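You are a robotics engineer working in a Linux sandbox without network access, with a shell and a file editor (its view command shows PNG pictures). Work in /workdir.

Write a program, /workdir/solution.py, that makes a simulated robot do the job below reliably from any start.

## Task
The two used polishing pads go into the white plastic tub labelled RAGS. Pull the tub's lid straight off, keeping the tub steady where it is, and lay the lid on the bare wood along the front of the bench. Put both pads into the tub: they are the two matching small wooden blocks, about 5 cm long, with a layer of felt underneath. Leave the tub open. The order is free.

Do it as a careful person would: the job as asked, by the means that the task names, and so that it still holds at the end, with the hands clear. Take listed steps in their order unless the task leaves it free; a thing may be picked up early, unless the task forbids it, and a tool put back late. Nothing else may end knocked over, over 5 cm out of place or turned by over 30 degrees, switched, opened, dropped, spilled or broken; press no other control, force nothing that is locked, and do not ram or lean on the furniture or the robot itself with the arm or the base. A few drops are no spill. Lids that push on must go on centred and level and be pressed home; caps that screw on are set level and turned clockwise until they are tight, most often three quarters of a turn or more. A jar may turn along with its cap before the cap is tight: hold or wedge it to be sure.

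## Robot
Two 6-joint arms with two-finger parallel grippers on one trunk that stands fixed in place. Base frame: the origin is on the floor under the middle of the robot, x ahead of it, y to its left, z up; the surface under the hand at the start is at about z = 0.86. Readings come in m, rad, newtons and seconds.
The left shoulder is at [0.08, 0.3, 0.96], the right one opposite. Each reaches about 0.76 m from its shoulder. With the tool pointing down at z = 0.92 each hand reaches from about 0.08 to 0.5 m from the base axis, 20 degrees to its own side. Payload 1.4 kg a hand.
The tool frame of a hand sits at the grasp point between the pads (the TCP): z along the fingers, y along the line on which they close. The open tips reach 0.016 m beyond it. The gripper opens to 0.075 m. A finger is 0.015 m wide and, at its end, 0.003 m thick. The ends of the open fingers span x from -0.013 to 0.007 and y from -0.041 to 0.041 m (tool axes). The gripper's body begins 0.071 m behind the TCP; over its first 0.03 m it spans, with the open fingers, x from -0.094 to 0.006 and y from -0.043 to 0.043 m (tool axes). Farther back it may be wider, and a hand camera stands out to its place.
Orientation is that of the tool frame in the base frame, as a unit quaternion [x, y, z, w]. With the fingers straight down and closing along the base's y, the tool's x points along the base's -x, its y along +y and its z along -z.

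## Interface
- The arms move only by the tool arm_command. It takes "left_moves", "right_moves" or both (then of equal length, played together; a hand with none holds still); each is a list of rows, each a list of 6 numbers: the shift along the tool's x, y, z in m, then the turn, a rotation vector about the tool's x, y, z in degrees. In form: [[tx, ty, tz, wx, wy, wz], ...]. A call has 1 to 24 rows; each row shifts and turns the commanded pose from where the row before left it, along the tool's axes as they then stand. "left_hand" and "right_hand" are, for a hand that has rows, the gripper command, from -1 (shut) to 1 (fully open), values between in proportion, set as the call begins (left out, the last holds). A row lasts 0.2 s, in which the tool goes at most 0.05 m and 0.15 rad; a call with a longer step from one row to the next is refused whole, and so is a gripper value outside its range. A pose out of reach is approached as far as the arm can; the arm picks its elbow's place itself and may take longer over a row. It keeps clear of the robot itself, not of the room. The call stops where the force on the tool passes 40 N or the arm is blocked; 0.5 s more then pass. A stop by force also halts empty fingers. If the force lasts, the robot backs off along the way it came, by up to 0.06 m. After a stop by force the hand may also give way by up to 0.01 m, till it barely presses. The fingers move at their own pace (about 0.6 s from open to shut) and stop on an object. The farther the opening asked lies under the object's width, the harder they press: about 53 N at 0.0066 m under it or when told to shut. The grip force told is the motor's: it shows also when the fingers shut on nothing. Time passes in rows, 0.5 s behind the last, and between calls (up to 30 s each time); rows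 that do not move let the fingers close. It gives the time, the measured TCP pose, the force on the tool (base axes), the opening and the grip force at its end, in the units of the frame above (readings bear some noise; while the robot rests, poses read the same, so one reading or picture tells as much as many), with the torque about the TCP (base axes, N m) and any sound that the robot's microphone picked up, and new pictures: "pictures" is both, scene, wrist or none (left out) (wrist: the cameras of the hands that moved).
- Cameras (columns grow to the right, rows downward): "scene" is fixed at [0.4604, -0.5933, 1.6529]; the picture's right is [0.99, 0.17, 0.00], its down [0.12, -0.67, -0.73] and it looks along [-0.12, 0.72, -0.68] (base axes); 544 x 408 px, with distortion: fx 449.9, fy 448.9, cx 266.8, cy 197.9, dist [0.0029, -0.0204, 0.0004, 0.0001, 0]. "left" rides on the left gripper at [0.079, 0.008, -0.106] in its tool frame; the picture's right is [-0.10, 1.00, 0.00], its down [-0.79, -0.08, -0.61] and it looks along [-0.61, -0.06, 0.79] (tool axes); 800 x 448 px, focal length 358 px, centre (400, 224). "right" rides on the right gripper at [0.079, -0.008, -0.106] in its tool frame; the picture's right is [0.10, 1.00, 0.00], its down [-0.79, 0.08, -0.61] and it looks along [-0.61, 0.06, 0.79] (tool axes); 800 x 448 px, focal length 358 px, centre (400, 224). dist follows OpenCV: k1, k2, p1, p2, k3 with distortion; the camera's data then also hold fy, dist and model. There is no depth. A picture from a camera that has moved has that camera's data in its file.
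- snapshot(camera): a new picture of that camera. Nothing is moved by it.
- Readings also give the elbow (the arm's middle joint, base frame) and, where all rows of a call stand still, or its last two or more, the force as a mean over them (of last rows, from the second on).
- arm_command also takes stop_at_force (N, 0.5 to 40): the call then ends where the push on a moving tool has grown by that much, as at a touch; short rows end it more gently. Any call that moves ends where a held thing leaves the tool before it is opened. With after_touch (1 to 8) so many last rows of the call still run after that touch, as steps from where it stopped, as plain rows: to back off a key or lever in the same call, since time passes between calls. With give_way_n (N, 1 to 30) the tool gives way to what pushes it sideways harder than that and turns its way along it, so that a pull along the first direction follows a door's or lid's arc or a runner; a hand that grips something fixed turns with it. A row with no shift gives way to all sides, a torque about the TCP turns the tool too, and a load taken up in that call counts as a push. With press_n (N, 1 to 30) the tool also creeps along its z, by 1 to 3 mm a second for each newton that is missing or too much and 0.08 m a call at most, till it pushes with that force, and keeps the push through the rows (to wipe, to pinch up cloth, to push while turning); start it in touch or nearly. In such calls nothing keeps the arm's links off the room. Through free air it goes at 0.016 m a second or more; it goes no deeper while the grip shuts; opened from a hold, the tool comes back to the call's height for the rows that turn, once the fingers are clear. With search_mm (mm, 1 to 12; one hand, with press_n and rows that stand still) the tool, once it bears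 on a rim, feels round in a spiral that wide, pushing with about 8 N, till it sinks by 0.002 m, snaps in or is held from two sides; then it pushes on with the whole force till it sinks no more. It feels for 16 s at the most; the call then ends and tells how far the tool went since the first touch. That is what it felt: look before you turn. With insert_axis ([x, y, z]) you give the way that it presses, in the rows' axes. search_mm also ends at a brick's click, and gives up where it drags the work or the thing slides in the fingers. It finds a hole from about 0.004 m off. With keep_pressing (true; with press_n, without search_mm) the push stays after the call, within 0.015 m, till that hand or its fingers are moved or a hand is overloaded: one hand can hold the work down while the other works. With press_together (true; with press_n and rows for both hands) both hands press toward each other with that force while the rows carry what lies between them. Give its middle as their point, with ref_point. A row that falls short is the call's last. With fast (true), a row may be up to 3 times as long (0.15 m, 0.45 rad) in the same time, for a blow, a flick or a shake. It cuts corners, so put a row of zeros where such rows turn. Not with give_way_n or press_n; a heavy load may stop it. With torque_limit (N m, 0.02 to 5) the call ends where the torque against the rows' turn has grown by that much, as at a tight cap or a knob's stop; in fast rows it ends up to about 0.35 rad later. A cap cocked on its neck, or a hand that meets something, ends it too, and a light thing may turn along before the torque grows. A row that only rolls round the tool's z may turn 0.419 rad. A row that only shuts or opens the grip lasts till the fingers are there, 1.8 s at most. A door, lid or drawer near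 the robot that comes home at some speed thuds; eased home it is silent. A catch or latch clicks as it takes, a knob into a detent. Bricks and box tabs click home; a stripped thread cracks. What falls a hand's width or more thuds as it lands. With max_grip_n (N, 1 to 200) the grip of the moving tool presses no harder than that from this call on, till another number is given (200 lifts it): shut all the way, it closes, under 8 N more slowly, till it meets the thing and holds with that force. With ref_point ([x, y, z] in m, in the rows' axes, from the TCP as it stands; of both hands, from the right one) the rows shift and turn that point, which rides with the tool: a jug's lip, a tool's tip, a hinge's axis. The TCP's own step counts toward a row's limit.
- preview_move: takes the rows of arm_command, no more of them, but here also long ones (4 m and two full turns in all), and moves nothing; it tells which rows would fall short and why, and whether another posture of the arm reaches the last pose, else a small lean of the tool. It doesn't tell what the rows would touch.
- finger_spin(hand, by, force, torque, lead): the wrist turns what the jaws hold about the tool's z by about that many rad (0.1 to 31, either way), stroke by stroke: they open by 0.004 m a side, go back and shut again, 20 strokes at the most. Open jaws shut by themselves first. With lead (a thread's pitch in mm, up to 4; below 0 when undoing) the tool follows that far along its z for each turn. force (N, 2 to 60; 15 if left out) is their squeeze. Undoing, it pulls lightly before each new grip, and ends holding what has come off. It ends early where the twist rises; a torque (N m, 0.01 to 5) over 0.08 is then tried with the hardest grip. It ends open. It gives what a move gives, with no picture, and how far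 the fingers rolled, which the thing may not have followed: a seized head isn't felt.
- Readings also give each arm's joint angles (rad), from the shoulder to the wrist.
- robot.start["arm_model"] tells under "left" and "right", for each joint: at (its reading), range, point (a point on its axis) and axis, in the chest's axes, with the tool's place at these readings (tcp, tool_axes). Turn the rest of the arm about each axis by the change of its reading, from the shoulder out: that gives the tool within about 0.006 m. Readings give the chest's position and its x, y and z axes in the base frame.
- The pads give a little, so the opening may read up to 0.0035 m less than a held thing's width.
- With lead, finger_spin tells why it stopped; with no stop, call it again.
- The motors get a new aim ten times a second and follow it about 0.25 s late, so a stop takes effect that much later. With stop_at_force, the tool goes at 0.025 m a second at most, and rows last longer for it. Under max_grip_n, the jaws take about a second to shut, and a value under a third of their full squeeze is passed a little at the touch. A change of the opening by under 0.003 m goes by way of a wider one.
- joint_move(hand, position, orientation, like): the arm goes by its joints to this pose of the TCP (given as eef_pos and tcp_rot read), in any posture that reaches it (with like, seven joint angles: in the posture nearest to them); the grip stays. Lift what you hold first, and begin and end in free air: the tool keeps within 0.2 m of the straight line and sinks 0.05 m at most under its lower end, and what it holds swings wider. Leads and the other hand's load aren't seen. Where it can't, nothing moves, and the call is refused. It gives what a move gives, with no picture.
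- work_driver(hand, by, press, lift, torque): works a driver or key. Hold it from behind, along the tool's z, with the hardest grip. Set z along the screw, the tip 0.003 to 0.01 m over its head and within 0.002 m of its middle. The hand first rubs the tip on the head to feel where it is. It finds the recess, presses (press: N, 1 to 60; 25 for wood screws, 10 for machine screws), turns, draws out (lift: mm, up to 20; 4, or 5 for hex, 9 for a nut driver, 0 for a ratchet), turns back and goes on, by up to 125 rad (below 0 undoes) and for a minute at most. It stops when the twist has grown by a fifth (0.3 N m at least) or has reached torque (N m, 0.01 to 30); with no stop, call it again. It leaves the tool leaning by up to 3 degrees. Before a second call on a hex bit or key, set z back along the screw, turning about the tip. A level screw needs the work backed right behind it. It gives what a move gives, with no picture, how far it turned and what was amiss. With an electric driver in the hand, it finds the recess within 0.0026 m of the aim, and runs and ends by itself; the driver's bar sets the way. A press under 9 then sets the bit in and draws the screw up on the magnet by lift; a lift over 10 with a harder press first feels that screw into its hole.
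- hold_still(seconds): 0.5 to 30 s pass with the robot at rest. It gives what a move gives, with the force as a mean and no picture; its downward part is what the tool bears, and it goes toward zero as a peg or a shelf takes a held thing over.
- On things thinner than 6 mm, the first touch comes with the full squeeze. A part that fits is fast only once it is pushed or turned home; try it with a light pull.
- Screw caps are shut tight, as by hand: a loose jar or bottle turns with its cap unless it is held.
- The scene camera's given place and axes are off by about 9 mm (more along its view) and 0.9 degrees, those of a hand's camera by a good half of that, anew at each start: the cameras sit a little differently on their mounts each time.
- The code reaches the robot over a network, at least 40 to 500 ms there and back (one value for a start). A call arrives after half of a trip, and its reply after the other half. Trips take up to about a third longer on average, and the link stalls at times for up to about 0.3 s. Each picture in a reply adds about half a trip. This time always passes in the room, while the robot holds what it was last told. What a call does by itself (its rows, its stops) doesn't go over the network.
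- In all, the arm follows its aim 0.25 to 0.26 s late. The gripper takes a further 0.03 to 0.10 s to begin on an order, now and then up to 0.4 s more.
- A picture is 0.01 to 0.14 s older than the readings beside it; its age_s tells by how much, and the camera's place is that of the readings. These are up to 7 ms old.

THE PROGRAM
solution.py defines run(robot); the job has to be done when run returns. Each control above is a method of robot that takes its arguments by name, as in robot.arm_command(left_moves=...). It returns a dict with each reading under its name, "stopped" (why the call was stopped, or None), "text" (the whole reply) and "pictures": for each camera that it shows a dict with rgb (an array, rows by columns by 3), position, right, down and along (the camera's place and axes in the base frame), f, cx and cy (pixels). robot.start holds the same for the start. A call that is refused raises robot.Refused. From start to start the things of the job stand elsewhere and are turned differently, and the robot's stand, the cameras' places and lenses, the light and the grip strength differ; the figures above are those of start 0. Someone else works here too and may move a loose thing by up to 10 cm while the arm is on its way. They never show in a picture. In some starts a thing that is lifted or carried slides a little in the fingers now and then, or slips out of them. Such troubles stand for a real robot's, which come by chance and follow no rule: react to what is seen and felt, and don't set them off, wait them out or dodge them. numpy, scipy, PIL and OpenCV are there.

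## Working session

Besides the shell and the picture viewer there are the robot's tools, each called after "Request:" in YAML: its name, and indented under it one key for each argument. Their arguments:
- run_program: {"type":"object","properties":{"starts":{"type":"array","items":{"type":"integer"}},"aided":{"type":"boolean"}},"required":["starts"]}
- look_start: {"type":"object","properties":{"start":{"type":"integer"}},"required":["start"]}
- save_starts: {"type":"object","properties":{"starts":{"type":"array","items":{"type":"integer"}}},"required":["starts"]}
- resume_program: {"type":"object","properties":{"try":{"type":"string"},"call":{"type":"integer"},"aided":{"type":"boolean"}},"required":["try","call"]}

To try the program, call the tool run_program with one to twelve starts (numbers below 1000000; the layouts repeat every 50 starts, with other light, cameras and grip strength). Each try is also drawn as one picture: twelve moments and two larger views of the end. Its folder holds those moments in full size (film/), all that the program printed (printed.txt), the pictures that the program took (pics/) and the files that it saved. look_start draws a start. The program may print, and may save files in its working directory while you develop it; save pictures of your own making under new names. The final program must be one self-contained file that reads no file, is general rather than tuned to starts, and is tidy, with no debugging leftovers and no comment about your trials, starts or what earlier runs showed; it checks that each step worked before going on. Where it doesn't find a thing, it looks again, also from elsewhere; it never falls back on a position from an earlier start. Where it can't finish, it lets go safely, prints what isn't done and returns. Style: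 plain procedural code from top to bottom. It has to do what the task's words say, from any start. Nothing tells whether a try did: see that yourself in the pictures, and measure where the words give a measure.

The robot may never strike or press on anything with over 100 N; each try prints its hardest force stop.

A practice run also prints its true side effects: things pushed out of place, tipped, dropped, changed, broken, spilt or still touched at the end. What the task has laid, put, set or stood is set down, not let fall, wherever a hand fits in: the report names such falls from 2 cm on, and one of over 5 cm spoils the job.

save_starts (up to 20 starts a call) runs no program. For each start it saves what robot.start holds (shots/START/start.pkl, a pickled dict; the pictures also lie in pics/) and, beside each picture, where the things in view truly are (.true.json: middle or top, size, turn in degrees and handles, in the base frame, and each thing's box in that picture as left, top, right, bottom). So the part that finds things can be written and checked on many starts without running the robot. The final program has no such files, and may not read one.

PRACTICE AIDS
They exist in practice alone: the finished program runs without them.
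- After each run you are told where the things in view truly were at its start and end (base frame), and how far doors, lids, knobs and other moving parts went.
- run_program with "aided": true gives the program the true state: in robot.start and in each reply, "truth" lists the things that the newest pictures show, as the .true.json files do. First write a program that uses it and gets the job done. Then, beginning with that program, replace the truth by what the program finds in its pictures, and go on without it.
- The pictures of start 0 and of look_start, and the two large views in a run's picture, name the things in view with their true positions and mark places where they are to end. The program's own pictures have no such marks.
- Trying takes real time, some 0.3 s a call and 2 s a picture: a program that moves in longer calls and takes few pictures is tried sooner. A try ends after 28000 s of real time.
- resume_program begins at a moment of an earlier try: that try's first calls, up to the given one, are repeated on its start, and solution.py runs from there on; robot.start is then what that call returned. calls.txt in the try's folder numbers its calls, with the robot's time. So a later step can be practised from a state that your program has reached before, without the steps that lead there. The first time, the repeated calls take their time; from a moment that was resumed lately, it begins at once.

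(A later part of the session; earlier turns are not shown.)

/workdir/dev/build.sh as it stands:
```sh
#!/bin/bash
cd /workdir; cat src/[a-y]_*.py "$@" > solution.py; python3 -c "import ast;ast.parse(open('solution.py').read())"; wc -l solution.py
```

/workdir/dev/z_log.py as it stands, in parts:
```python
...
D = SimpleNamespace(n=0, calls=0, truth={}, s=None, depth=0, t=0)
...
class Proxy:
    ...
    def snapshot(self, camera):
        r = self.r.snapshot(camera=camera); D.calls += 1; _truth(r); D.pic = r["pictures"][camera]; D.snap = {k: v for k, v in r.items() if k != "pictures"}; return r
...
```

View /workdir/runs/092_start215/film.png

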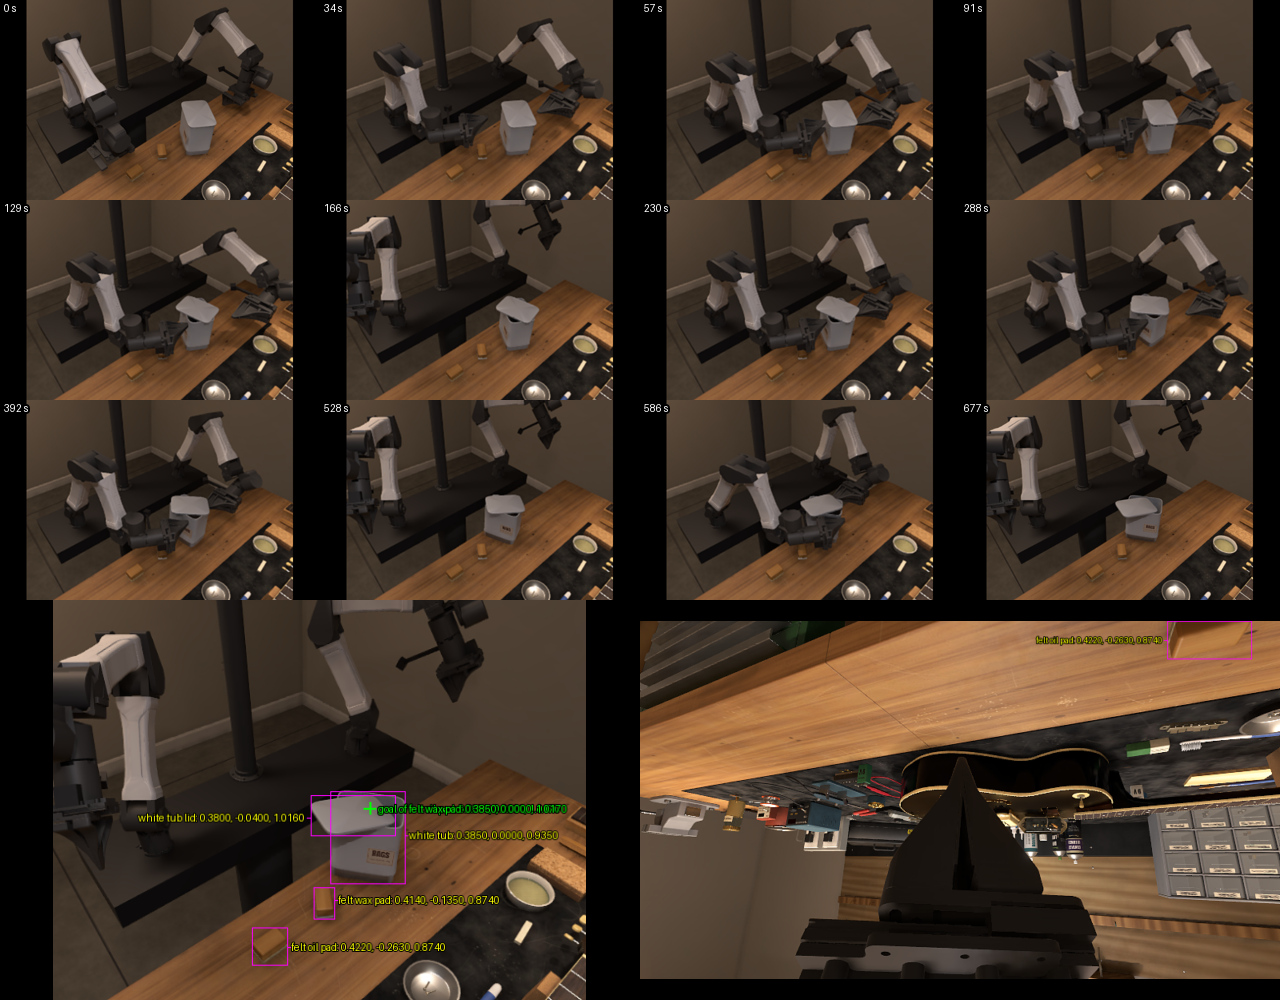

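```bash
cd /workdir; cat src/d_plans.py | head -150; head -80 runs/092_start215/calls.txt | cut -c1-200
```

```text
# ---------------------------------------------------------------- planning

PRISING_HEIGHT = RIM - 0.0105
BACKING_HEIGHT = RIM - 0.02
BRACE_OPENING = 0.004
PRISING_TRIES = ((7, -0.06, 0.007), (10, -0.06, 0.007), (10, -0.06, 0), (10, -0.11, 0), (13, -0.03, 0))
SPREADS = (0.011, 0.015, 0.019, 0.023, 0.027, 0.031)
STAND_OFF = 0.09
LID_DRAW = 0.022
DEEP_BITE = 0.02
FORK_OPENING = 0.026
GENTLE_GRIP = 10

Hold = namedtuple("Hold", "face R shift height")


def shortfall(value, wanted):
    """A cost that is zero from the wanted value up, and one where the value is zero."""
    return np.maximum(1 - value / wanted, 0) ** 2


def strain(s, hand, p, R, wanted):
    """Zero where the arm takes these true poses with the wanted slack, and growing as the slack runs out."""
    return shortfall(slack(arm_angles(hand, *as_read(s, hand, p, R))), wanted)


def repitched(hold, pitch):
    """The same hold with the fingers at another pitch."""
    R = hold.R
    return hold._replace(R=attitude(np.arctan2(R[1, 2], R[0, 2]), pitch, np.sign(R[2, 1]) * np.pi / 2))


def wall(s, face):
    """Inward normal of one of the tub's four walls and its distance from the tub's middle."""
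    return heading(s.tub[2] + face * np.pi / 2), TUB_HALF[face % 2]


def off_wall(s, hold, distance):
    """The tool's pose with the fingertips that far short of a wall, and the hold's shift to the left of its middle.

    From afar the tool stands a little aside, so that its camera sees more of the tub.
    """
    R = hold.R
    inward, half = wall(s, hold.face)
    left = np.cross(UP, inward)
    corners = (finger_points(BRACE_OPENING)[:4] - TIP) @ np.swapaxes(R, -1, -2)
    lead = (corners @ inward).max(-1, keepdims=True)
    weights = np.exp((corners @ inward - lead) / 0.001)
    offset = (corners @ left * weights).sum(-1, keepdims=True) / weights.sum(-1, keepdims=True)
    touch = on_bench(s.tub, hold.height - BENCH) + (hold.shift - offset) * left - (half + lead) * inward - R @ TIP
    way = (0.65 * R[..., 2] + 0.35 * inward) * [1, 1, 0]
    return touch - distance * way / (way @ inward)[..., None] + np.clip(distance - 0.02, 0, 0.04) * R[..., 0], R


def best_hold(s, hand, face, shift, prises):
    """The best way for a hand to press on a wall, with its cost."""
    if prises:
        skew, pitch, roll = combinations(np.radians(np.arange(-30, 31, 5)), PRISING_TRIES[0][1], [1, -1])
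        cost = (skew / 0.3) ** 2
    else:
        skew, pitch, roll = combinations(np.radians(np.arange(-78, 79, 6)), np.linspace(-0.1, 0.5, 7), [1, -1])
        cost = (skew / 1.15) ** 4 + 2 * pitch ** 2 + 9 * (skew * roll > 0.6) + 9 * (pitch > np.cos(skew))
    R = attitude(s.tub[2] + face * np.pi / 2 + skew, pitch, roll * np.pi / 2)
    hold = Hold(face, R, shift, PRISING_HEIGHT if prises else BACKING_HEIGHT)
    q, q_back = (arm_angles(hand, *off_wall(s, hold, distance)) for distance in (0, STAND_OFF))
    torques = joint_torques(hand, q, PRISING_TRIES[-1][0] * wall(s, face)[0])
    cost += 4 * shortfall(slack(q), 0.3) + 2 * shortfall(slack(q_back), 0.2)
    cost += 4 * shortfall(slack(q + torques / JOINT_STIFFNESS), 0.2)
    cost += 20 * np.maximum(np.abs(torques / JOINT_TORQUE).max(-1) - 0.7, 0) ** 2
    for angles in (q, q_back):
        centres, radii = arm_spheres(hand, angles, BRACE_OPENING)
        gap = np.minimum(room_gap(s, centres, radii).min(-1), tub_gap(s, centres, radii)[:, FINGER_POINTS:].min(-1))
        cost += 4 * shortfall(gap, 0.025)
    return cost.min(), hold._replace(R=R[cost.argmin()])


def plan_brace(s):
    """Choose the hand that lifts the lid, its wall, and how both hands meet the tub."""
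    plans = []
    for hand in SIDE:
        for face in range(4):
            for share in (-1, -0.5, 0, 0.5, 1):
                shift = share * (TUB_HALF[1 - face % 2] - 0.036)
                cost, hold = best_hold(s, hand, face, shift, True)
                back_cost, back_hold = best_hold(s, OTHER[hand], face + 2, -shift, False)
                cost += back_cost + 0.4 * share ** 2 + 0.7 * s.spent.count(hand)
                holds = {hand: hold, OTHER[hand]: back_hold}
                plans.append(SimpleNamespace(cost=cost, hand=hand, inward=wall(s, face)[0], holds=holds,
                                             height_errors={}))
    return min(plans, key=lambda plan: plan.cost)


def other_pads(s, pad):
    return sorted(s.pads, key=lambda other: length((other - pad)[:2]))[1:]


def plan_grasp(s, hand, pad, like=None):
    """The best way for a hand to take a pad, much like an earlier grasp if one is given."""
    quarter, twist, pitch, short = combinations(
        range(4), np.linspace(-0.48, 0.48, 9), np.radians(np.arange(37, 106, 4)), [0, 0.012])
    azimuth = pad[2] + quarter * np.pi / 2 + twist
    R = attitude(azimuth, pitch)
    p = on_bench(pad, 0.011) - R @ TIP + (0.008 * np.cos(pitch) - short)[:, None] * heading(azimuth)
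    cost = quarter % 2 * (0.8 + 100 * short) + 60 * short + 12 * twist ** 2 + 2 * (pitch - 1.15) ** 2
    if like:
        cost += 100 * np.maximum(length(turn_vector(like.R.T @ R)) - 0.15, 0)
    from_edge = min(s.strip - 0.05 - pad[0], tub_gap(s, on_bench(pad), 0.07))
    lifted = p + [np.clip(from_edge, 0, 0.03), 0, 0.055]
    for position in (p, p - 0.06 * R[..., 2], lifted):
        centres, radii = arm_spheres(hand, arm_angles(hand, position, R), FULL_OPENING)
        cost += 4 * strain(s, hand, position, R, 0.25) + 3 * shortfall(tub_gap(s, centres, radii).min(-1), 0.04)
        cost += 3 * shortfall(room_gap(s, centres, radii)[:, 12:].min(-1), 0.02)
        cost += 2 * shortfall(pads_gap(other_pads(s, pad), centres, radii).min(-1), 0.015)
    i = cost.argmin()
    ends = on_bench(pad, PAD_SIZE[2] / 2) + np.outer([-0.011, 0.011], heading(pad[2]))
    return SimpleNamespace(cost=cost[i], hand=hand, p=p[i], R=R[i], lifted=lifted[i],
                           azimuth=azimuth[i], pitch=pitch[i], width=PAD_SIZE[1 - quarter[i] % 2],
                           load=np.column_stack([(ends - p[i]) @ R[i], [0.024, 0.024]]))


def pad_view_pose(s, pad, grasp):
    """A pose near the grasp from which the hand's camera looks well down on the pad."""
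    swing, steeper, lift, back = combinations(
        [-0.4, -0.2, 0, 0.2, 0.4], [-0.15, 0, 0.15, 0.3, 0.45], [-0.02, 0, 0.025], [0.09, 0.11, 0.13, 0.15])
    R = attitude(grasp.azimuth + swing, grasp.pitch + steeper)
    p = on_bench(pad, PAD_SIZE[2] / 2) - lift[:, None] * R[..., 0] - back[:, None] * R[..., 2]
    gaze = p + R @ s.mount[grasp.hand][0] - on_bench(pad)
    centres, radii = arm_spheres(grasp.hand, arm_angles(grasp.hand, p, R), FULL_OPENING)
    cost = swing ** 2 + steeper ** 2 + 5 * back + 3 * lift + 10 * shortfall(gaze[:, 2] / length(gaze), 0.65)
    cost += 4 * strain(s, grasp.hand, p, R, 0.2) + 3 * shortfall(tub_gap(s, centres, radii).min(-1), 0.05)
    cost += 3 * shortfall(room_gap(s, centres, radii).min(-1), 0.035)
    return p[cost.argmin()], R[cost.argmin()]


def tub_view_pose(s, hand, azimuth):
    """A pose over the bench from which the hand's camera sees the tub beside the fingers and what they hold."""
    back, pitch, swing, aside = combinations(
        [0.12, 0.14, 0.17, 0.2], [0.5, 0.65, 0.8, 0.95], np.linspace(-1, 1, 9), [-1.2, -0.9, -0.6, 0.6, 0.9, 1.2])
    R = attitude(azimuth + swing + aside, pitch)
    p = on_bench(s.tub, TUB_HEIGHT + 0.04) - back[:, None] * heading(azimuth + swing)
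    loops = np.vstack([rounded_loop(TUB_HALF, 0.018, height, (2, 2, 1))[0] for height in (0, TUB_HEIGHT)])
    eye, axes = s.mount[hand]
    seen = ((place(on_bench(s.tub), spin(2, s.tub[2]), loops) - p[:, None]) @ R - eye) @ axes
    across, down = np.abs(seen[..., 0] / seen[..., 2]), seen[..., 1] / seen[..., 2]
    missed = (across < 0.3 + 1.1 * np.maximum(down, 0)) | (across > 1) | (np.abs(down) > 0.55)
    centres, radii = arm_spheres(hand, arm_angles(hand, p, R), FULL_OPENING)
    cost = 6 * missed.mean(1) + 4 * strain(s, hand, p, R, 0.2) + 5 * back + (swing + aside) ** 2
    cost += 4 * shortfall(tub_gap(s, centres, radii).min(-1), 0.06)
1 0.3 s snapshot
2 2.3 s arm_command
3 5.0 s arm_command
4 7.2 s arm_command
5 7.3 s snapshot
6 11.6 s arm_command
7 11.7 s snapshot
8 20.4 s arm_command
9 21.2 s arm_command
10 25.2 s arm_command
11 25.4 s snapshot
12 28.6 s snapshot
13 33.2 s arm_command
14 34.2 s arm_command
15 34.3 s snapshot
16 35.2 s snapshot
17 38.5 s arm_command
18 39.5 s arm_command
19 40.7 s arm_command
20 42.0 s arm_command
21 43.8 s arm_command
22 45.7 s arm_command
23 46.7 s arm_command
24 47.8 s arm_command
25 48.8 s arm_command
26 50.0 s arm_command
27 51.1 s arm_command
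28 52.1 s arm_command
29 54.0 s arm_command
30 55.8 s arm_command
31 56.7 s arm_command
32 58.3 s arm_command
33 59.6 s arm_command
34 60.8 s arm_command
35 62.7 s arm_command
36 64.5 s arm_command
37 65.8 s arm_command
38 67.0 s arm_command
39 68.2 s arm_command
40 69.3 s arm_command
41 70.5 s arm_command
42 71.6 s arm_command
43 73.4 s arm_command
44 75.3 s arm_command
45 76.1 s arm_command
46 77.3 s arm_command
47 78.6 s arm_command
48 79.7 s arm_command
49 80.9 s arm_command
50 82.7 s arm_command
51 84.6 s arm_command
52 85.8 s arm_command
53 87.0 s arm_command
54 88.8 s arm_command
55 90.7 s arm_command
56 91.9 s arm_command
57 93.2 s arm_command
58 94.4 s arm_command
59 95.6 s arm_command
60 96.9 s arm_command
61 98.1 s arm_command
62 99.2 s arm_command
63 101.5 s arm_command
64 103.2 s arm_command
65 105.3 s arm_command
66 106.6 s arm_command
67 109.2 s arm_command
68 110.5 s arm_command
69 112.3 s arm_command
70 113.5 s arm_command
71 115.4 s arm_command
72 117.2 s arm_command
73 118.5 s arm_command
74 120.9 s arm_command
75 122.3 s arm_command
76 124.6 s arm_command
77 126.1 s arm_command
78 128.8 s arm_command
79 130.5 s arm_command
80 133.0 s arm_command
```

```bash
cd /workdir; cat > dev/z_stop.py <<'EOF'
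# stops once the lid is laid, or after a few rounds
_work_on = work_on
def work_on(s):
    D.rounds = getattr(D, "rounds", 0) + 1
    return False if s.lid_off or D.rounds > 3 else _work_on(s)
EOF
dev/build.sh dev/z_log.py dev/z_stop.py
```

```text
1720 solution.py
```

Request:
run_program:
  starts: [215,226,217,222]
  aided: true

```text
start 215: the program ran to its end; ended at 186 s after 107 calls; force stops 0; side effects: none; picture: runs/093_start215/film.png
truly, at the start (base frame, m): white tub middle [0.452, -0.003, 0.935], turned -33.0 degrees; felt oil pad middle [0.422, -0.263, 0.874], turned 90.0 degrees; felt wax pad middle [0.414, -0.135, 0.874], turned 145.0 degrees; sanding block middle [0.665, 0.27, 0.878], turned -2.0 degrees; oil dish middle [0.645, 0.18, 0.874], turned -90.0 degrees; white tub lid middle [0.452, -0.003, 1.014], turned -33.0 degrees; practice fingerboard middle [0.695, 0.465, 0.875], turned -90.0 degrees; bone nut blank middle [0.685, 0.095, 0.866], turned -82.0 degrees; fret hammer middle [0.725, 0.375, 0.87], turned 0.0 degrees; D tuning key middle [0.749, 0.165, 0.905], turned to -0.0 degrees (shut 0.0, open 360.0); pickup screw middle [0.638, -0.115, 0.869], turned -77.0 degrees; steel screw dish middle [0.645, -0.115, 0.872], turned -90.0 degrees; pickup screw middle [0.649, -0.118, 0.869], turned -109.0 degrees; A tuning key middle [0.749, 0.13, 0.914], turned to -0.0 degrees (shut 0.0, open 360.0); low E tuning key middle [0.749, 0.095, 0.922], turned to -0.0 degrees (shut 0.0, open 360.0)
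truly, at the end (base frame, m): white tub middle [0.455, -0.003, 0.935], turned -37.0 degrees; bench front strip top [0.455, -0.65, 0.86], turned -90.0 degrees; felt oil pad middle [0.422, -0.263, 0.874], turned 90.0 degrees; felt wax pad middle [0.414, -0.135, 0.874], turned 145.0 degrees; white tub lid middle [0.456, 0.334, 0.863], turned -65.0 degrees
truly, parts that move: D tuning key turns from 0 (shut) to 360 (open) degrees: -0 at the start, -0 to -0 on the way, -0 at the end; A tuning key turns from 0 (shut) to 360 (open) degrees: -0 at the start, -0 to -0 on the way, -0 at the end; low E tuning key turns from 0 (shut) to 360 (open) degrees: -0 at the start, -0 to -0 on the way, -0 at the end; first new fret slides from 0 (shut) to 2 (open) mm: 0 at the start, 0 to 0 on the way, 0 at the end; second new fret slides from 0 (shut) to 2 (open) mm: 0 at the start, 0 to 0 on the way, 0 at the end; pickup selector switch turns from -22 (shut) to 22 (open) degrees: -0 at the start, -0 to -0 on the way, -0 at the end
Setback: stopped in row 4 (right hand): the held thing left the tool; the commanded pose is now the measured one.
Not done for certain: the lid is off, but it has not been seen lying wholly on the bare wood.
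Not done: only 0 of the two pads are known to be in the tub.

start 226: the program ran to its end; ended at 114 s after 63 calls; force stops 0; side effects: none; picture: runs/093_start226/film.png
truly, at the start (base frame, m): white tub middle [0.507, 0.127, 0.935], turned -62.0 degrees; felt oil pad middle [0.569, -0.152, 0.874], turned 164.0 degrees; felt wax pad middle [0.433, -0.142, 0.874], turned -105.0 degrees; white tub lid middle [0.507, 0.127, 1.014], turned -62.0 degrees; second new fret middle [0.701, 0.565, 0.894], slid to 0.0 (shut 0.0, open 0.002); practice fingerboard middle [0.745, 0.565, 0.875], turned -90.0 degrees; fret hammer middle [0.775, 0.475, 0.87], turned 0.0 degrees
truly, at the end (base frame, m): white tub middle [0.511, 0.122, 0.935], turned -61.0 degrees; bench front strip top [0.505, -0.55, 0.86], turned -90.0 degrees; felt oil pad middle [0.569, -0.152, 0.874], turned 164.0 degrees; felt wax pad middle [0.433, -0.142, 0.874], turned -105.0 degrees; white tub lid middle [0.52, -0.301, 0.863], turned -168.0 degrees
truly, parts that move: second new fret slides from 0 (shut) to 2 (open) mm: 0 at the start, 0 to 0 on the way, 0 at the end; pickup selector switch turns from -22 (shut) to 22 (open) degrees: -0 at the start, -0 to -0 on the way, -0 at the end; low E tuning key turns from 0 (shut) to 360 (open) degrees: -0 at the start, -0 to -0 on the way, -0 at the end; A tuning key turns from 0 (shut) to 360 (open) degrees: -0 at the start, -0 to -0 on the way, -0 at the end; D tuning key turns from 0 (shut) to 360 (open) degrees: -0 at the start, -0 to -0 on the way, -0 at the end
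Not done for certain: the lid is off, but it has not been seen lying wholly on the bare wood.
Not done: only 0 of the two pads are known to be in the tub.

start 217: the program ran to its end; ended at 112 s after 67 calls; force stops 0; side effects: none; picture: runs/093_start217/film.png
truly, at the start (base frame, m): white tub middle [0.461, 0.195, 0.935], turned 167.0 degrees; felt oil pad middle [0.475, -0.159, 0.874], turned 134.0 degrees; felt wax pad middle [0.528, -0.037, 0.874], turned 98.0 degrees; white tub lid middle [0.461, 0.195, 1.014], turned 167.0 degrees; steel screw dish middle [0.645, -0.065, 0.872], turned -90.0 degrees; oil dish middle [0.645, 0.23, 0.874], turned -90.0 degrees; sanding block middle [0.665, 0.32, 0.878], turned -2.0 degrees; gold guitar middle [0.8, -0.251, 0.926], turned -90.0 degrees; practice fingerboard middle [0.695, 0.515, 0.875], turned -90.0 degrees
truly, at the end (base frame, m): white tub middle [0.463, 0.199, 0.935], turned 168.0 degrees; bench front strip top [0.455, -0.6, 0.86], turned -90.0 degrees; felt oil pad middle [0.475, -0.159, 0.874], turned 134.0 degrees; felt wax pad middle [0.528, -0.037, 0.874], turned 98.0 degrees; white tub lid middle [0.466, -0.335, 0.863], turned 88.0 degrees
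truly, parts that move: low E tuning key turns from 0 (shut) to 360 (open) degrees: -0 at the start, -0 to -0 on the way, -0 at the end; A tuning key turns from 0 (shut) to 360 (open) degrees: -0 at the start, -0 to -0 on the way, -0 at the end; D tuning key turns from 0 (shut) to 360 (open) degrees: -0 at the start, -0 to -0 on the way, -0 at the end
Not done for certain: the lid is off, but it has not been seen lying wholly on the bare wood.
Not done: only 0 of the two pads are known to be in the tub.

start 222: the program ran to its end; ended at 112 s after 61 calls; force stops 0; side effects: none; picture: runs/093_start222/film.png
truly, at the start (base frame, m): white tub middle [0.529, 0.268, 0.935], turned 162.0 degrees; felt oil pad middle [0.552, 0.041, 0.874], turned -160.0 degrees; felt wax pad middle [0.589, -0.046, 0.874], turned 55.0 degrees; white tub lid middle [0.529, 0.268, 1.014], turned 162.0 degrees; oil dish middle [0.695, 0.28, 0.874], turned -90.0 degrees; sanding block middle [0.715, 0.37, 0.878], turned -2.0 degrees; steel screw dish middle [0.695, -0.015, 0.872], turned -90.0 degrees; bone nut blank middle [0.735, 0.195, 0.866], turned -82.0 degrees
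truly, at the end (base frame, m): white tub middle [0.526, 0.269, 0.935], turned 163.0 degrees; bench front strip top [0.505, -0.55, 0.86], turned -90.0 degrees; felt oil pad middle [0.552, 0.041, 0.874], turned -160.0 degrees; felt wax pad middle [0.589, -0.046, 0.874], turned 55.0 degrees; white tub lid middle [0.515, -0.18, 0.863], turned 91.0 degrees
truly, parts that move: low E tuning key turns from 0 (shut) to 360 (open) degrees: -0 at the start, -0 to -0 on the way, -0 at the end; A tuning key turns from 0 (shut) to 360 (open) degrees: -0 at the start, -0 to -0 on the way, -0 at the end; D tuning key turns from 0 (shut) to 360 (open) degrees: -0 at the start, -0 to -0 on the way, -0 at the end; second new fret slides from 0 (shut) to 2 (open) mm: 0 at the start, 0 to 0 on the way, 0 at the end; third new fret slides from 0 (shut) to 2 (open) mm: 0 at the start, 0 to 0 on the way, 0 at the end; G tuning key turns from 0 (shut) to 360 (open) degrees: 0 at the start, 0 to 0 on the way, 0 at the end; high E tuning key turns from 0 (shut) to 360 (open) degrees: 0 at the start, 0 to 0 on the way, 0 at the end; B tuning key turns from 0 (shut) to 360 (open) degrees: 0 at the start, 0 to 0 on the way, 0 at the end
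Not done for certain: the lid is off, but it has not been seen lying wholly on the bare wood.
Not done: only 0 of the two pads are known to be in the tub.
```

```bash
cd /workdir; for n in 215 226 217 222; do echo "== $n"; grep -v "press\|search\|pads " runs/093_start$n/log.txt | cut -c1-230 | sed -n 1,75p | grep -A60 "loosen_lid" | head -60; done
```

```text
== 215
[17 t=36] loosen_lid
[20 t=43]   settle 3 {'right': array([-1.,  1.,  4.]), 'left': array([ 0., -1., -0.])}
[22 t=46]   settle 2 {'right': array([-1.,  0.,  2.]), 'left': array([-0., -0.,  2.])}
[25 t=50]   grip right 0.011 -> 0.0109 0.1 true tcp [ 0.453 -0.074  0.997]
[26 t=52]   grip right 0.015 -> 0.0146 0.1 true tcp [ 0.453 -0.074  0.998]
[27 t=53]    ! None pop
[27 t=53]   grip right 0.019 -> 0.0185 0.1 true tcp [ 0.453 -0.074  0.999]
[28 t=54]   grip right 0.025 -> 0.0252 0.1 true tcp [ 0.453 -0.074  1.001]
[31 t=58]   after loosen_lid ite tub:[0.453, -0.002, 0.935]y-34t0 tub lid:[0.453, -0.002, 1.015]y-34t0 oil pad:[0.422, -0.263, 0.874]y90t0 wax pad:[0.414, -0.135, 0.874]y145t0 w [0.0034, 0.0255]
[32 t=59]   grip right 0.004 -> 0.0031 0.0 true tcp [ 0.452 -0.076  0.997]
[33 t=60] draw_lid
[36 t=64]   settle 2 {'right': array([0., 0., 0.])}
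[38 t=66]   settle 2 {'right': array([-0.,  0., -1.])}
[39 t=70]   grip right 0 -> 0.0062 12.2 true tcp [ 0.456 -0.073  1.016]
[40 t=71]   settle 1 {'right': array([-0.,  0., -1.])}
[41 t=73]    ! stopped in row 4 (right hand): the held thing left the tool; the commanded pose is now the measured one None
[41 t=73]   SETBACK in draw_lid stopped in row 4 (right hand): the held thing left the tool; the commanded pose is now the measured one
[42 t=73]   after draw_lid ite tub:[0.455, 0.0, 0.935]y-33t0 tub lid:[0.461, 0.015, 1.014]y-26t0 oil pad:[0.422, -0.263, 0.874]y90t0 wax pad:[0.414, -0.135, 0.874]y145t0 w [0.0034, 0.0]
[45 t=78]   settle 2 {'right': array([ 1., -1., -1.])}
[45 t=78] loosen_lid
[48 t=83]   settle 3 {'right': array([ 0., -0., -1.]), 'left': array([-0.,  1., -1.])}
[49 t=84]   settle 1 {'right': array([-1., -0.,  2.]), 'left': array([ 0.,  0., -0.])}
[51 t=87]   grip right 0.011 -> 0.0109 0.0 true tcp [ 0.453 -0.076  0.995]
[54 t=91]   after loosen_lid ite tub:[0.453, -0.002, 0.935]y-33t0 tub lid:[0.459, 0.012, 1.014]y-27t0 oil pad:[0.422, -0.263, 0.874]y90t0 wax pad:[0.414, -0.135, 0.874]y145t0 w [0.0034, 0.0109]
[55 t=92]   grip right 0.004 -> 0.0039 0.0 true tcp [ 0.454 -0.076  0.995]
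[55 t=92] push_lid_back
[56 t=95]   settle 1 {'left': array([ 0., -2., -1.])}
[57 t=97]   settle 1 {'left': array([ 0.,  1., -1.])}
[59 t=100]   settle 2 {'left': array([-0., -0.,  1.])}
[61 t=103]   settle 2 {'left': array([ 2.,  2., -3.])}
[63 t=107]   settle 2 {'left': array([-1., -1.,  1.])}
[64 t=108]   settle 1 {'left': array([-1.,  1., -1.])}
[65 t=110]   settle 1 {'left': array([ 1., -0.,  0.])}
[66 t=112]   settle 1 {'left': array([ 1.,  0., -0.])}
[67 t=112]   after push_lid_back ite tub:[0.456, -0.001, 0.935]y-38t0 tub lid:[0.439, 0.004, 1.014]y-43t0 oil pad:[0.422, -0.263, 0.874]y90t0 wax pad:[0.414, -0.135, 0.874]y145t0 w [0.0034, 0.0039]
[68 t=114] lid_juts_out
[71 t=118]   settle 2 {'right': array([ 0., -1., -0.])}
[73 t=121]   settle 2 {'right': array([-1.,  1.,  3.])}
[74 t=124]   grip right 0 -> 0.0 9.9 true tcp [ 0.445 -0.087  1.017]
[75 t=126]   grip right 0.026 -> 0.026 0.1 true tcp [ 0.445 -0.087  1.017]
[75 t=126] draw_lid
[78 t=129]   settle 2 {'right': array([ 1., -0., -0.])}
[80 t=132]   settle 2 {'right': array([ 0., -2.,  1.])}
[81 t=134]   grip right 0 -> 0.0059 43.5 true tcp [ 0.455 -0.074  1.015]
[83 t=137]   settle 2 {'right': array([ 0.,  1., -0.])}
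[84 t=139]   settle 1 {'right': array([0., 3., 1.])}
[85 t=140]   grip right 0.026 -> 0.026 0.5 true tcp [ 0.443 -0.09   1.024]
[86 t=140]   after draw_lid ite tub:[0.457, -0.002, 0.935]y-37t0 tub lid:[0.428, -0.009, 1.014]y-42t1 oil pad:[0.422, -0.263, 0.874]y90t0 wax pad:[0.414, -0.135, 0.874]y145t0 w [0.0034, 0.026]
[86 t=140] lift_lid
[88 t=143]   settle 1 {'right': array([-0., -1.,  0.])}
[89 t=144]   settle 1 {'right': array([-0.,  1.,  1.])}
[90 t=146]   grip right 0 -> 0.0062 50.8 true tcp [ 0.452 -0.078  1.014]
[91 t=148]   settle 1 {'right': array([-0.,  1., -1.])}
[92 t=148]   v08 sight right open_tub_edges score 0.58 h 0.192 at [0.473 0.002 2.54 ] vs truth [16.  4.] 3deg dz 7.8 tilt 2.7 (0.7s)
[93 t=152]   settle 1 {'left': array([-0., -0.,  1.])}
[94 t=152]   after lift_lid ite tub:[0.455, -0.003, 0.935]y-37t0 tub lid:[0.428, -0.008, 1.053]y-42t1 oil pad:[0.422, -0.263, 0.874]y90t0 wax pad:[0.414, -0.135, 0.874]y145t0 w [0.0034, 0.0059]
[94 t=152] lay_lid
[96 t=158]   lay at [0.469 0.32  0.6  ] strip 0.469
[99 t=168]   settle 1 {'right': array([2., 2., 7.])}
[100 t=170]   grip right 0.026 -> 0.026 0.4 true tcp [0.46  0.278 0.913]
== 226
[16 t=35] loosen_lid
[17 t=40]   settle 1 {'right': array([ 0., -0., -1.]), 'left': array([-0.,  0.,  1.])}
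[18 t=41]   settle 1 {'right': array([-0., -0., -2.]), 'left': array([-0.,  1., -0.])}
[21 t=46]   grip right 0.011 -> 0.0108 0.0 true tcp [0.534 0.06  0.991]
[22 t=47]   grip right 0.015 -> 0.0146 0.2 true tcp [0.534 0.06  0.992]
[23 t=48]   grip right 0.019 -> 0.0187 0.2 true tcp [0.534 0.06  0.993]
[24 t=50]   grip right 0.023 -> 0.0226 0.1 true tcp [0.534 0.059 0.994]
[25 t=51]   grip right 0.027 -> 0.0264 0.1 true tcp [0.534 0.059 0.995]
[26 t=52]    ! None pop
[26 t=52]   grip right 0.031 -> 0.0312 0.0 true tcp [0.534 0.059 0.994]
[27 t=53]   grip right 0.038 -> 0.0382 0.1 true tcp [0.534 0.059 0.996]
[30 t=56]   after loosen_lid ite tub:[0.51, 0.125, 0.935]y-63t0 tub lid:[0.51, 0.125, 1.016]y-61t2 oil pad:[0.569, -0.152, 0.874]y164t0 wax pad:[0.433, -0.142, 0.874]y-105t0 w [0.0043, 0.0384]
[31 t=58]   grip right 0.004 -> 0.0046 0.1 true tcp [0.538 0.056 0.994]
[32 t=59] draw_lid
[35 t=63]   settle 2 {'right': array([-1.,  1.,  1.])}
[37 t=65]   settle 2 {'right': array([ 2., -1.,  3.])}
[38 t=68]   grip right 0 -> 0.0065 6.4 true tcp [0.539 0.058 1.016]
[40 t=71]   settle 2 {'right': array([ 1.,  0., -4.])}
[42 t=74]   settle 2 {'right': array([ 0.,  1., -1.])}
[43 t=76]   grip right 0.026 -> 0.0264 0.1 true tcp [0.55  0.04  1.021]
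[44 t=76]   after draw_lid ite tub:[0.512, 0.118, 0.935]y-62t0 tub lid:[0.522, 0.113, 1.014]y-64t0 oil pad:[0.569, -0.152, 0.874]y164t0 wax pad:[0.433, -0.142, 0.874]y-105t0 w [0.0043, 0.0264]
[44 t=76] lift_lid
[46 t=78]   settle 1 {'right': array([ 1., -0.,  0.])}
[48 t=81]   settle 2 {'right': array([ 0., -0.,  1.])}
[49 t=82]   grip right 0 -> 0.006 58.5 true tcp [0.539 0.053 1.018]
[51 t=86]   settle 2 {'right': array([ 1., -1.,  2.])}
[52 t=86]   v08 sight right open_tub_edges score 0.65 h 0.196 at [0.506 0.124 2.056] vs truth [-5.  2.] -1deg dz -12.8 tilt 2.9 (0.7s)
[53 t=90]   settle 1 {'left': array([-0., -2., -1.])}
[54 t=90]   after lift_lid ite tub:[0.511, 0.122, 0.935]y-61t0 tub lid:[0.52, 0.119, 1.059]y-63t2 oil pad:[0.569, -0.152, 0.874]y164t0 wax pad:[0.433, -0.142, 0.874]y-105t0 w [0.0043, 0.006]
[54 t=90] lay_lid
[55 t=95]   lay at [ 0.504 -0.3    0.2  ] strip 0.504
[57 t=102]   settle 1 {'right': array([-0., -1.,  4.])}
[58 t=104]   grip right 0.026 -> 0.0259 0.4 true tcp [ 0.456 -0.303  0.925]
[62 t=110]   after lay_lid ite tub:[0.511, 0.122, 0.935]y-61t0 tub lid:[0.52, -0.301, 0.863]y-168t0 oil pad:[0.569, -0.152, 0.874]y164t0 wax pad:[0.433, -0.142, 0.874]y-105t0 w [0.0043, 0.0259]
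[63 t=114] end ite tub:[0.511, 0.122, 0.935]y-61t0 tub lid:[0.52, -0.301, 0.863]y-168t0 oil pad:[0.569, -0.152, 0.874]y164t0 wax pad:[0.433, -0.142, 0.874]y-105t0
== 217
[17 t=34] loosen_lid
[20 t=41]   settle 3 {'right': array([ 1., -1., -0.]), 'left': array([-1., -0.,  1.])}
[22 t=44]   settle 2 {'right': array([-0., -2., -0.]), 'left': array([2., 2., 0.])}
[25 t=48]   grip right 0.011 -> 0.0112 0.0 true tcp [0.447 0.134 0.994]
[26 t=49]   grip right 0.015 -> 0.0152 0.0 true tcp [0.447 0.134 0.995]
[27 t=50]   grip right 0.019 -> 0.019 0.2 true tcp [0.447 0.134 0.996]
[28 t=51]   grip right 0.023 -> 0.0227 0.1 true tcp [0.448 0.134 0.995]
[29 t=52]    ! None pop
[29 t=52]   grip right 0.027 -> 0.0265 0.2 true tcp [0.447 0.134 0.994]
[30 t=54]   grip right 0.034 -> 0.0335 0.0 true tcp [0.447 0.134 0.996]
[33 t=57]   after loosen_lid ite tub:[0.462, 0.2, 0.935]y166t0 tub lid:[0.462, 0.2, 1.017]y167t3 oil pad:[0.475, -0.159, 0.874]y134t0 wax pad:[0.528, -0.037, 0.874]y98t0 w [0.0043, 0.0335]
[34 t=59]   grip right 0.004 -> 0.003 0.0 true tcp [0.448 0.134 0.994]
[35 t=60] draw_lid
[38 t=63]   settle 2 {'right': array([ 0.,  0., -0.])}
[40 t=66]   settle 2 {'right': array([-0., -0., -2.])}
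[41 t=68]   grip right 0 -> 0.0063 13.9 true tcp [0.449 0.137 1.016]
[43 t=71]   settle 2 {'right': array([1., 1., 4.])}
[44 t=73]   settle 1 {'right': array([-1.,  1.,  0.])}
[45 t=75]   grip right 0.026 -> 0.0262 0.0 true tcp [0.443 0.116 1.022]
[46 t=75]   after draw_lid ite tub:[0.463, 0.199, 0.935]y167t0 tub lid:[0.455, 0.183, 1.014]y167t0 oil pad:[0.475, -0.159, 0.874]y134t0 wax pad:[0.528, -0.037, 0.874]y98t0 w [0.0045, 0.0262]
[46 t=75] lift_lid
[49 t=78]   settle 2 {'right': array([-0.,  0., -0.])}
[51 t=81]   settle 2 {'right': array([-1.,  0., -2.])}
[52 t=83]   grip right 0 -> 0.006 58.6 true tcp [0.447 0.131 1.014]
[53 t=85]   settle 1 {'right': array([-0.,  1., -5.])}
[54 t=85]   v08 sight right open_tub_edges score 0.54 h 0.185 at [0.449 0.2   2.905] vs truth [-14.   0.] -1deg dz -11.5 tilt 3.6 (0.8s)
[55 t=89]   settle 1 {'left': array([-1., -2.,  3.])}
[56 t=89]   after lift_lid ite tub:[0.463, 0.199, 0.935]y168t0 tub lid:[0.455, 0.185, 1.047]y167t1 oil pad:[0.475, -0.159, 0.874]y134t0 wax pad:[0.528, -0.037, 0.874]y98t0 w [0.0045, 0.006]
[56 t=89] lay_lid
[58 t=94]   lay at [ 0.462 -0.34   0.   ] strip 0.462
[61 t=102]   settle 1 {'right': array([-1., -3., -0.])}
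[62 t=104]   grip right 0.026 -> 0.026 0.2 true tcp [ 0.428 -0.344  0.906]
[66 t=109]   after lay_lid ite tub:[0.463, 0.199, 0.935]y168t0 tub lid:[0.466, -0.335, 0.863]y88t0 oil pad:[0.475, -0.159, 0.874]y134t0 wax pad:[0.528, -0.037, 0.874]y98t0 w [0.0045, 0.026]
[67 t=112] end ite tub:[0.463, 0.199, 0.935]y168t0 tub lid:[0.466, -0.335, 0.863]y88t0 oil pad:[0.475, -0.159, 0.874]y134t0 wax pad:[0.528, -0.037, 0.874]y98t0
== 222
[15 t=32] loosen_lid
[18 t=40]   settle 3 {'right': array([-1.,  0.,  3.]), 'left': array([1., 1., 4.])}
[20 t=43]   settle 2 {'right': array([ 1., -0.,  3.]), 'left': array([1., 1., 2.])}
[23 t=48]   grip right 0.011 -> 0.0109 0.1 true tcp [0.505 0.214 0.998]
[24 t=49]   grip right 0.015 -> 0.0147 0.1 true tcp [0.504 0.214 0.999]
[25 t=50]    ! None pop
[25 t=50]   grip right 0.019 -> 0.0185 0.2 true tcp [0.504 0.214 0.999]
[26 t=51]   grip right 0.025 -> 0.0255 0.0 true tcp [0.505 0.214 1.001]
[29 t=55]   after loosen_lid ite tub:[0.531, 0.273, 0.935]y162t0 tub lid:[0.531, 0.273, 1.017]y162t3 oil pad:[0.552, 0.041, 0.874]y-160t0 wax pad:[0.589, -0.046, 0.874]y55t0 w [0.0038, 0.0255]
[30 t=56]   grip right 0.004 -> 0.0032 0.1 true tcp [0.506 0.212 0.999]
[31 t=58] draw_lid
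[34 t=62]   settle 2 {'right': array([ 2., -1., -6.])}
[36 t=64]   settle 2 {'right': array([-0., -0., -1.])}
[37 t=67]   grip right 0 -> 0.0063 13.4 true tcp [0.504 0.216 1.015]
[39 t=70]   settle 2 {'right': array([ 2., -1.,  1.])}
[41 t=74]   settle 2 {'right': array([ 0., -1.,  1.])}
[42 t=75]   grip right 0.026 -> 0.0262 0.1 true tcp [0.497 0.193 1.024]
[43 t=75]   after draw_lid ite tub:[0.524, 0.257, 0.935]y161t0 tub lid:[0.522, 0.255, 1.015]y162t0 oil pad:[0.552, 0.041, 0.874]y-160t0 wax pad:[0.589, -0.046, 0.874]y55t0 w [0.0038, 0.0262]
[43 t=75] lift_lid
[45 t=78]   settle 1 {'right': array([-0., -1.,  1.])}
[46 t=79]   settle 1 {'right': array([-1., -0.,  1.])}
[47 t=81]   grip right 0 -> 0.0059 56.2 true tcp [0.502 0.21  1.014]
[48 t=83]   settle 1 {'right': array([ 0.,  2., -6.])}
[49 t=83]   v08 sight right open_tub_edges score 0.58 h 0.183 at [0.504 0.263 2.848] vs truth [-22.  -6.] 0deg dz -11.5 tilt 2.2 (0.7s)
[50 t=88]   settle 1 {'left': array([-1., -2., -4.])}
[51 t=88]   after lift_lid ite tub:[0.526, 0.269, 0.935]y163t0 tub lid:[0.526, 0.271, 1.043]y162t6 oil pad:[0.552, 0.041, 0.874]y-160t0 wax pad:[0.589, -0.046, 0.874]y55t0 w [0.0038, 0.0056]
[51 t=88] lay_lid
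[53 t=93]   lay at [ 0.496 -0.18   0.   ] strip 0.496
[55 t=100]   settle 1 {'right': array([ 2., -1.,  8.])}
[56 t=102]   grip right 0.026 -> 0.0255 0.2 true tcp [ 0.463 -0.184  0.913]
[60 t=108]   after lay_lid ite tub:[0.526, 0.269, 0.935]y163t0 tub lid:[0.515, -0.18, 0.863]y91t0 oil pad:[0.552, 0.041, 0.874]y-160t0 wax pad:[0.589, -0.046, 0.874]y55t0 w [0.0038, 0.0255]
[61 t=112] end ite tub:[0.526, 0.269, 0.935]y163t0 tub lid:[0.515, -0.18, 0.863]y91t0 oil pad:[0.552, 0.041, 0.874]y-160t0 wax pad:[0.589, -0.046, 0.874]y55t0
```

```bash
cd /workdir; for n in 226 217 222; do echo "== $n"; awk 'NR>=14 && NR<=85 {printf "%s:%s%.1f ", $1, substr($4,1,1), $2-p} {p=$2} END{print ""}' runs/092_start$n/calls.txt; ls runs/092_start$n/film | tr '\n' ' '; echo; done; for n in 226; do echo "== 093 $n"; awk 'NR>=14 && NR<=85 {printf "%s:%s%.1f ", $1, substr($4,1,1), $2-p} {p=$2} END{print ""}' runs/093_start$n/calls.txt; done; ls runs/092_start226/pics | head -30
```

```text
== 226
14:a1.0 15:s0.1 16:s0.7 17:a3.4 18:a1.3 19:a1.8 20:a1.8 21:a1.0 22:a1.0 23:a1.2 24:a1.2 25:a1.3 26:a1.0 27:a1.8 28:a1.9 29:a0.8 30:a1.2 31:a1.2 32:a1.3 33:a1.8 34:a1.8 35:a1.0 36:a1.2 37:a1.1 38:a1.0 39:a1.1 40:a1.0 41:a1.2 42:a1.8 43:a2.0 44:a1.2 45:a1.2 46:a1.4 47:a1.4 48:a1.4 49:a1.1 50:a2.6 51:a1.7 52:a2.0 53:a2.8 54:a1.2 55:a1.0 56:a1.2 57:a1.1 58:a1.8 59:a1.0 60:a1.8 61:a1.9 62:a1.2 63:a2.4 64:a1.6 65:a1.0 66:a2.2 67:a1.3 68:a1.2 69:a2.6 70:a1.0 71:a1.7 72:a2.2 73:a1.0 74:a2.3 75:a1.7 76:a1.6 77:a1.2 78:a1.8 79:a1.1 80:a2.8 81:a1.6 82:a1.2 83:a1.4 84:a1.4 85:a1.0 
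00_0s.png 01_8s.png 02_39s.png 03_56s.png 04_74s.png 05_97s.png 06_116s.png 07_146s.png 08_174s.png 09_198s.png 10_242s.png 11_280s.png 
== 217
14:a4.7 15:s0.1 16:s0.7 17:a3.3 18:a1.2 19:a0.9 20:a1.2 21:a1.8 22:a1.9 23:a1.0 24:a0.9 25:a1.0 26:a1.0 27:a1.8 28:a1.7 29:a1.2 30:a1.2 31:a1.4 32:a1.2 33:a1.1 34:a1.4 35:a2.6 36:a1.8 37:a2.0 38:a1.2 39:a2.5 40:a1.2 41:a1.2 42:a1.9 43:a1.2 44:a1.8 45:a1.8 46:a1.1 47:a2.4 48:a1.6 49:a2.2 50:a1.2 51:a1.4 52:a2.6 53:a1.0 54:a1.6 55:a2.1 56:a1.2 57:a2.2 58:a1.8 59:a1.3 60:a1.0 61:a1.6 62:a1.0 63:a2.6 64:a1.5 65:a1.0 66:a1.4 67:a1.2 68:a1.2 69:a1.0 70:a2.5 71:a1.6 72:a1.0 73:a2.0 74:a1.5 75:a1.6 76:a1.0 77:a1.2 78:a1.0 79:a1.1 80:a1.0 81:a1.6 82:a2.2 83:s0.1 84:a3.4 85:a1.5 
00_0s.png 01_9s.png 02_40s.png 03_58s.png 04_75s.png 05_94s.png 06_118s.png 07_140s.png 08_162s.png 09_194s.png 10_234s.png 11_259s.png 
== 222
14:s0.2 15:s0.9 16:a3.3 17:a1.1 18:a1.2 19:a1.2 20:a1.3 21:a1.8 22:a1.9 23:a1.0 24:a1.2 25:a1.3 26:a1.2 27:a1.8 28:a1.9 29:a1.3 30:a1.3 31:a1.4 32:a1.2 33:a1.3 34:a1.6 35:a1.3 36:a2.6 37:a1.6 38:a2.3 39:a1.2 40:a2.7 41:a1.4 42:a1.0 43:a1.5 44:a1.0 45:a1.9 46:a1.3 47:a1.8 48:a1.8 49:a1.2 50:a2.5 51:a1.2 52:a1.4 53:a2.3 54:a1.1 55:a1.2 56:a1.0 57:a2.7 58:a1.2 59:a1.8 60:a2.5 61:a1.0 62:a1.2 63:a2.3 64:a1.9 65:a1.6 66:a1.1 67:a1.8 68:a2.6 69:a1.7 70:a1.2 71:a1.3 72:a1.2 73:a1.3 74:a1.0 75:a2.7 76:a1.8 77:a1.2 78:a2.1 79:a1.9 80:a1.7 81:a1.0 82:a1.2 83:a1.1 84:a1.2 85:a1.5 
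00_0s.png 01_19s.png 02_37s.png 03_60s.png 04_76s.png 05_101s.png 06_120s.png 07_153s.png 08_174s.png 09_218s.png 10_256s.png 11_296s.png 
== 093 226
14:s0.2 15:s1.0 16:s1.0 17:a2.7 18:a1.2 19:a1.8 20:a1.9 21:a1.0 22:a1.2 23:a1.2 24:a1.2 25:a1.1 26:a1.0 27:a1.2 28:a1.8 29:a1.8 30:s0.2 31:a1.2 32:a1.3 33:a1.4 34:a1.2 35:a1.0 36:a1.5 37:a1.2 38:a2.4 39:a1.8 40:a1.3 41:a2.0 42:a1.2 43:a1.6 44:s0.1 45:a1.3 46:a1.2 47:a1.5 48:a1.0 49:a1.7 50:a2.4 51:a1.2 52:s0.1 53:a3.8 54:s0.1 55:a5.1 56:a5.1 57:a2.0 58:a1.6 59:a2.1 60:a1.6 61:a2.2 62:s0.1 63:a4.5 
000_left.json
000_left.png
000_right.json
000_right.png
000_scene.json
000_scene.png
001_scene.json
001_scene.png
006_scene.json
006_scene.png
008_right.json
008_right.png
014_left.json
014_left.png
015_right.json
015_right.png
019_left.json
019_left.png
020_right.json
020_right.png
122_right.json
122_right.png
135_scene.json
135_scene.png
137_right.json
137_right.png
139_right.json
139_right.png
142_right.json
142_right.png
```

```bash
cd /workdir; cat > dev/probe.py <<'EOF'
from PIL import Image
def run(robot):
    for cam in ("scene", "right"):
        r = robot.snapshot(camera=cam)
        Image.fromarray(r["pictures"][cam]["rgb"]).save(f"probe_{cam}.png")
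        for t in r.get("truth") or []:
            if "tub" in t["name"]: print(cam, t["name"], t["centre"], t["yaw"], t["tilt"])
    print(robot.start["right_eef_pos"], robot.start["right_gripper_width"], robot.start["left_eef_pos"])
EOF
cp dev/probe.py solution.py
```

```text
(no output)
```

Request:
resume_program:
  try: "092_start217"
  call: 41
  aided: true

```text
start 217: the program ran to its end; ended at 72 s after 2 calls; force stops 0; side effects: rag tub is still touched; rag tub/cap is still touched; picture: runs/094_start217/film.png
truly, at the start (base frame, m): white tub middle [0.461, 0.195, 0.935], turned 167.0 degrees; felt oil pad middle [0.475, -0.159, 0.874], turned 134.0 degrees; felt wax pad middle [0.528, -0.037, 0.874], turned 98.0 degrees; white tub lid middle [0.461, 0.195, 1.014], turned 167.0 degrees; steel screw dish middle [0.645, -0.065, 0.872], turned -90.0 degrees; oil dish middle [0.645, 0.23, 0.874], turned -90.0 degrees; sanding block middle [0.665, 0.32, 0.878], turned -2.0 degrees; gold guitar middle [0.8, -0.251, 0.926], turned -90.0 degrees; practice fingerboard middle [0.695, 0.515, 0.875], turned -90.0 degrees
truly, at the end (base frame, m): white tub middle [0.463, 0.2, 0.935], turned 166.0 degrees; felt oil pad middle [0.475, -0.159, 0.874], turned 134.0 degrees; felt wax pad middle [0.528, -0.037, 0.874], turned 98.0 degrees; white tub lid middle [0.476, 0.209, 1.014], turned 165.0 degrees; oil dish middle [0.645, 0.23, 0.874], turned -90.0 degrees; sanding block middle [0.665, 0.32, 0.878], turned -2.0 degrees; bone nut blank middle [0.685, 0.145, 0.866], turned -82.0 degrees; D tuning key middle [0.749, 0.215, 0.905], turned to -0.0 degrees (shut 0.0, open 360.0); steel screw dish middle [0.645, -0.065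, 0.872], turned -90.0 degrees; fret hammer middle [0.725, 0.425, 0.87], turned 0.0 degrees; practice fingerboard middle [0.695, 0.515, 0.875], turned -90.0 degrees
truly, parts that move: D tuning key turns from 0 (shut) to 360 (open) degrees: -0 at the start, -0 to -0 on the way, -0 at the end
scene white tub [0.463, 0.2, 0.935] 166.0 0
scene white tub lid [0.476, 0.209, 1.014] 165.0 0
right white tub [0.463, 0.2, 0.935] 166.0 0
right white tub lid [0.476, 0.209, 1.014] 165.0 0
[0.444, 0.1417, 0.9992] 0.004 [0.4689, 0.2638, 1.0017]
```

Request:
resume_program:
  try: "092_start222"
  call: 42
  aided: true

```text
start 222: the program ran to its end; ended at 76 s after 2 calls; force stops 0; side effects: none; picture: runs/095_start222/film.png
truly, at the start (base frame, m): white tub middle [0.529, 0.268, 0.935], turned 162.0 degrees; felt oil pad middle [0.552, 0.041, 0.874], turned -160.0 degrees; felt wax pad middle [0.589, -0.046, 0.874], turned 55.0 degrees; white tub lid middle [0.529, 0.268, 1.014], turned 162.0 degrees; oil dish middle [0.695, 0.28, 0.874], turned -90.0 degrees; sanding block middle [0.715, 0.37, 0.878], turned -2.0 degrees; steel screw dish middle [0.695, -0.015, 0.872], turned -90.0 degrees; bone nut blank middle [0.735, 0.195, 0.866], turned -82.0 degrees
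truly, at the end (base frame, m): white tub middle [0.531, 0.273, 0.935], turned 162.0 degrees; felt oil pad middle [0.552, 0.041, 0.874], turned -160.0 degrees; felt wax pad middle [0.589, -0.046, 0.874], turned 55.0 degrees; white tub lid middle [0.534, 0.289, 1.014], turned 168.0 degrees; oil dish middle [0.695, 0.28, 0.874], turned -90.0 degrees; sanding block middle [0.715, 0.37, 0.878], turned -2.0 degrees; bone nut blank middle [0.735, 0.195, 0.866], turned -82.0 degrees; D tuning key middle [0.799, 0.265, 0.905], turned to -0.0 degrees (shut 0.0, open 360.0); A tuning key middle [0.799, 0.23, 0.914], turned to -0.0 degrees (shut 0.0, open 360.0); second new fret middle [0.701, 0.565, 0.894], slid to 0.0 (shut 0.0, open 0.002); low E tuning key middle [0.799, 0.195, 0.922], turned to -0.0 degrees (shut 0.0, open 360.0); third new fret middle [0.733, 0.565, 0.894], slid to 0.0 (shut 0.0, open 0.002); steel screw dish middle [0.695, -0.015, 0.872], turned -90.0 degrees; fret hammer middle [0.775, 0.475, 0.87], turned 0.0 degrees; practice fingerboard middle [0.745, 0.565, 0.875], turned -90.0 degrees; old toothbrush middle [0.765, -0.02, 0.871], turned -88.0 degrees
truly, parts that move: low E tuning key turns from 0 (shut) to 360 (open) degrees: -0 at the start, -0 to -0 on the way, -0 at the end; A tuning key turns from 0 (shut) to 360 (open) degrees: -0 at the start, -0 to -0 on the way, -0 at the end; D tuning key turns from 0 (shut) to 360 (open) degrees: -0 at the start, -0 to -0 on the way, -0 at the end; second new fret slides from 0 (shut) to 2 (open) mm: 0 at the start, 0 to 0 on the way, 0 at the end; third new fret slides from 0 (shut) to 2 (open) mm: 0 at the start, 0 to 0 on the way, 0 at the end; G tuning key turns from 0 (shut) to 360 (open) degrees: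 0 at the start, 0 to 0 on the way, 0 at the end
scene white tub [0.531, 0.273, 0.935] 162.0 0
scene white tub lid [0.534, 0.289, 1.014] 168.0 0
right white tub [0.531, 0.273, 0.935] 162.0 0
right white tub lid [0.534, 0.289, 1.014] 168.0 0
[0.5102, 0.2051, 1.0] 0.0038 [0.5268, 0.3496, 1.0038]
```

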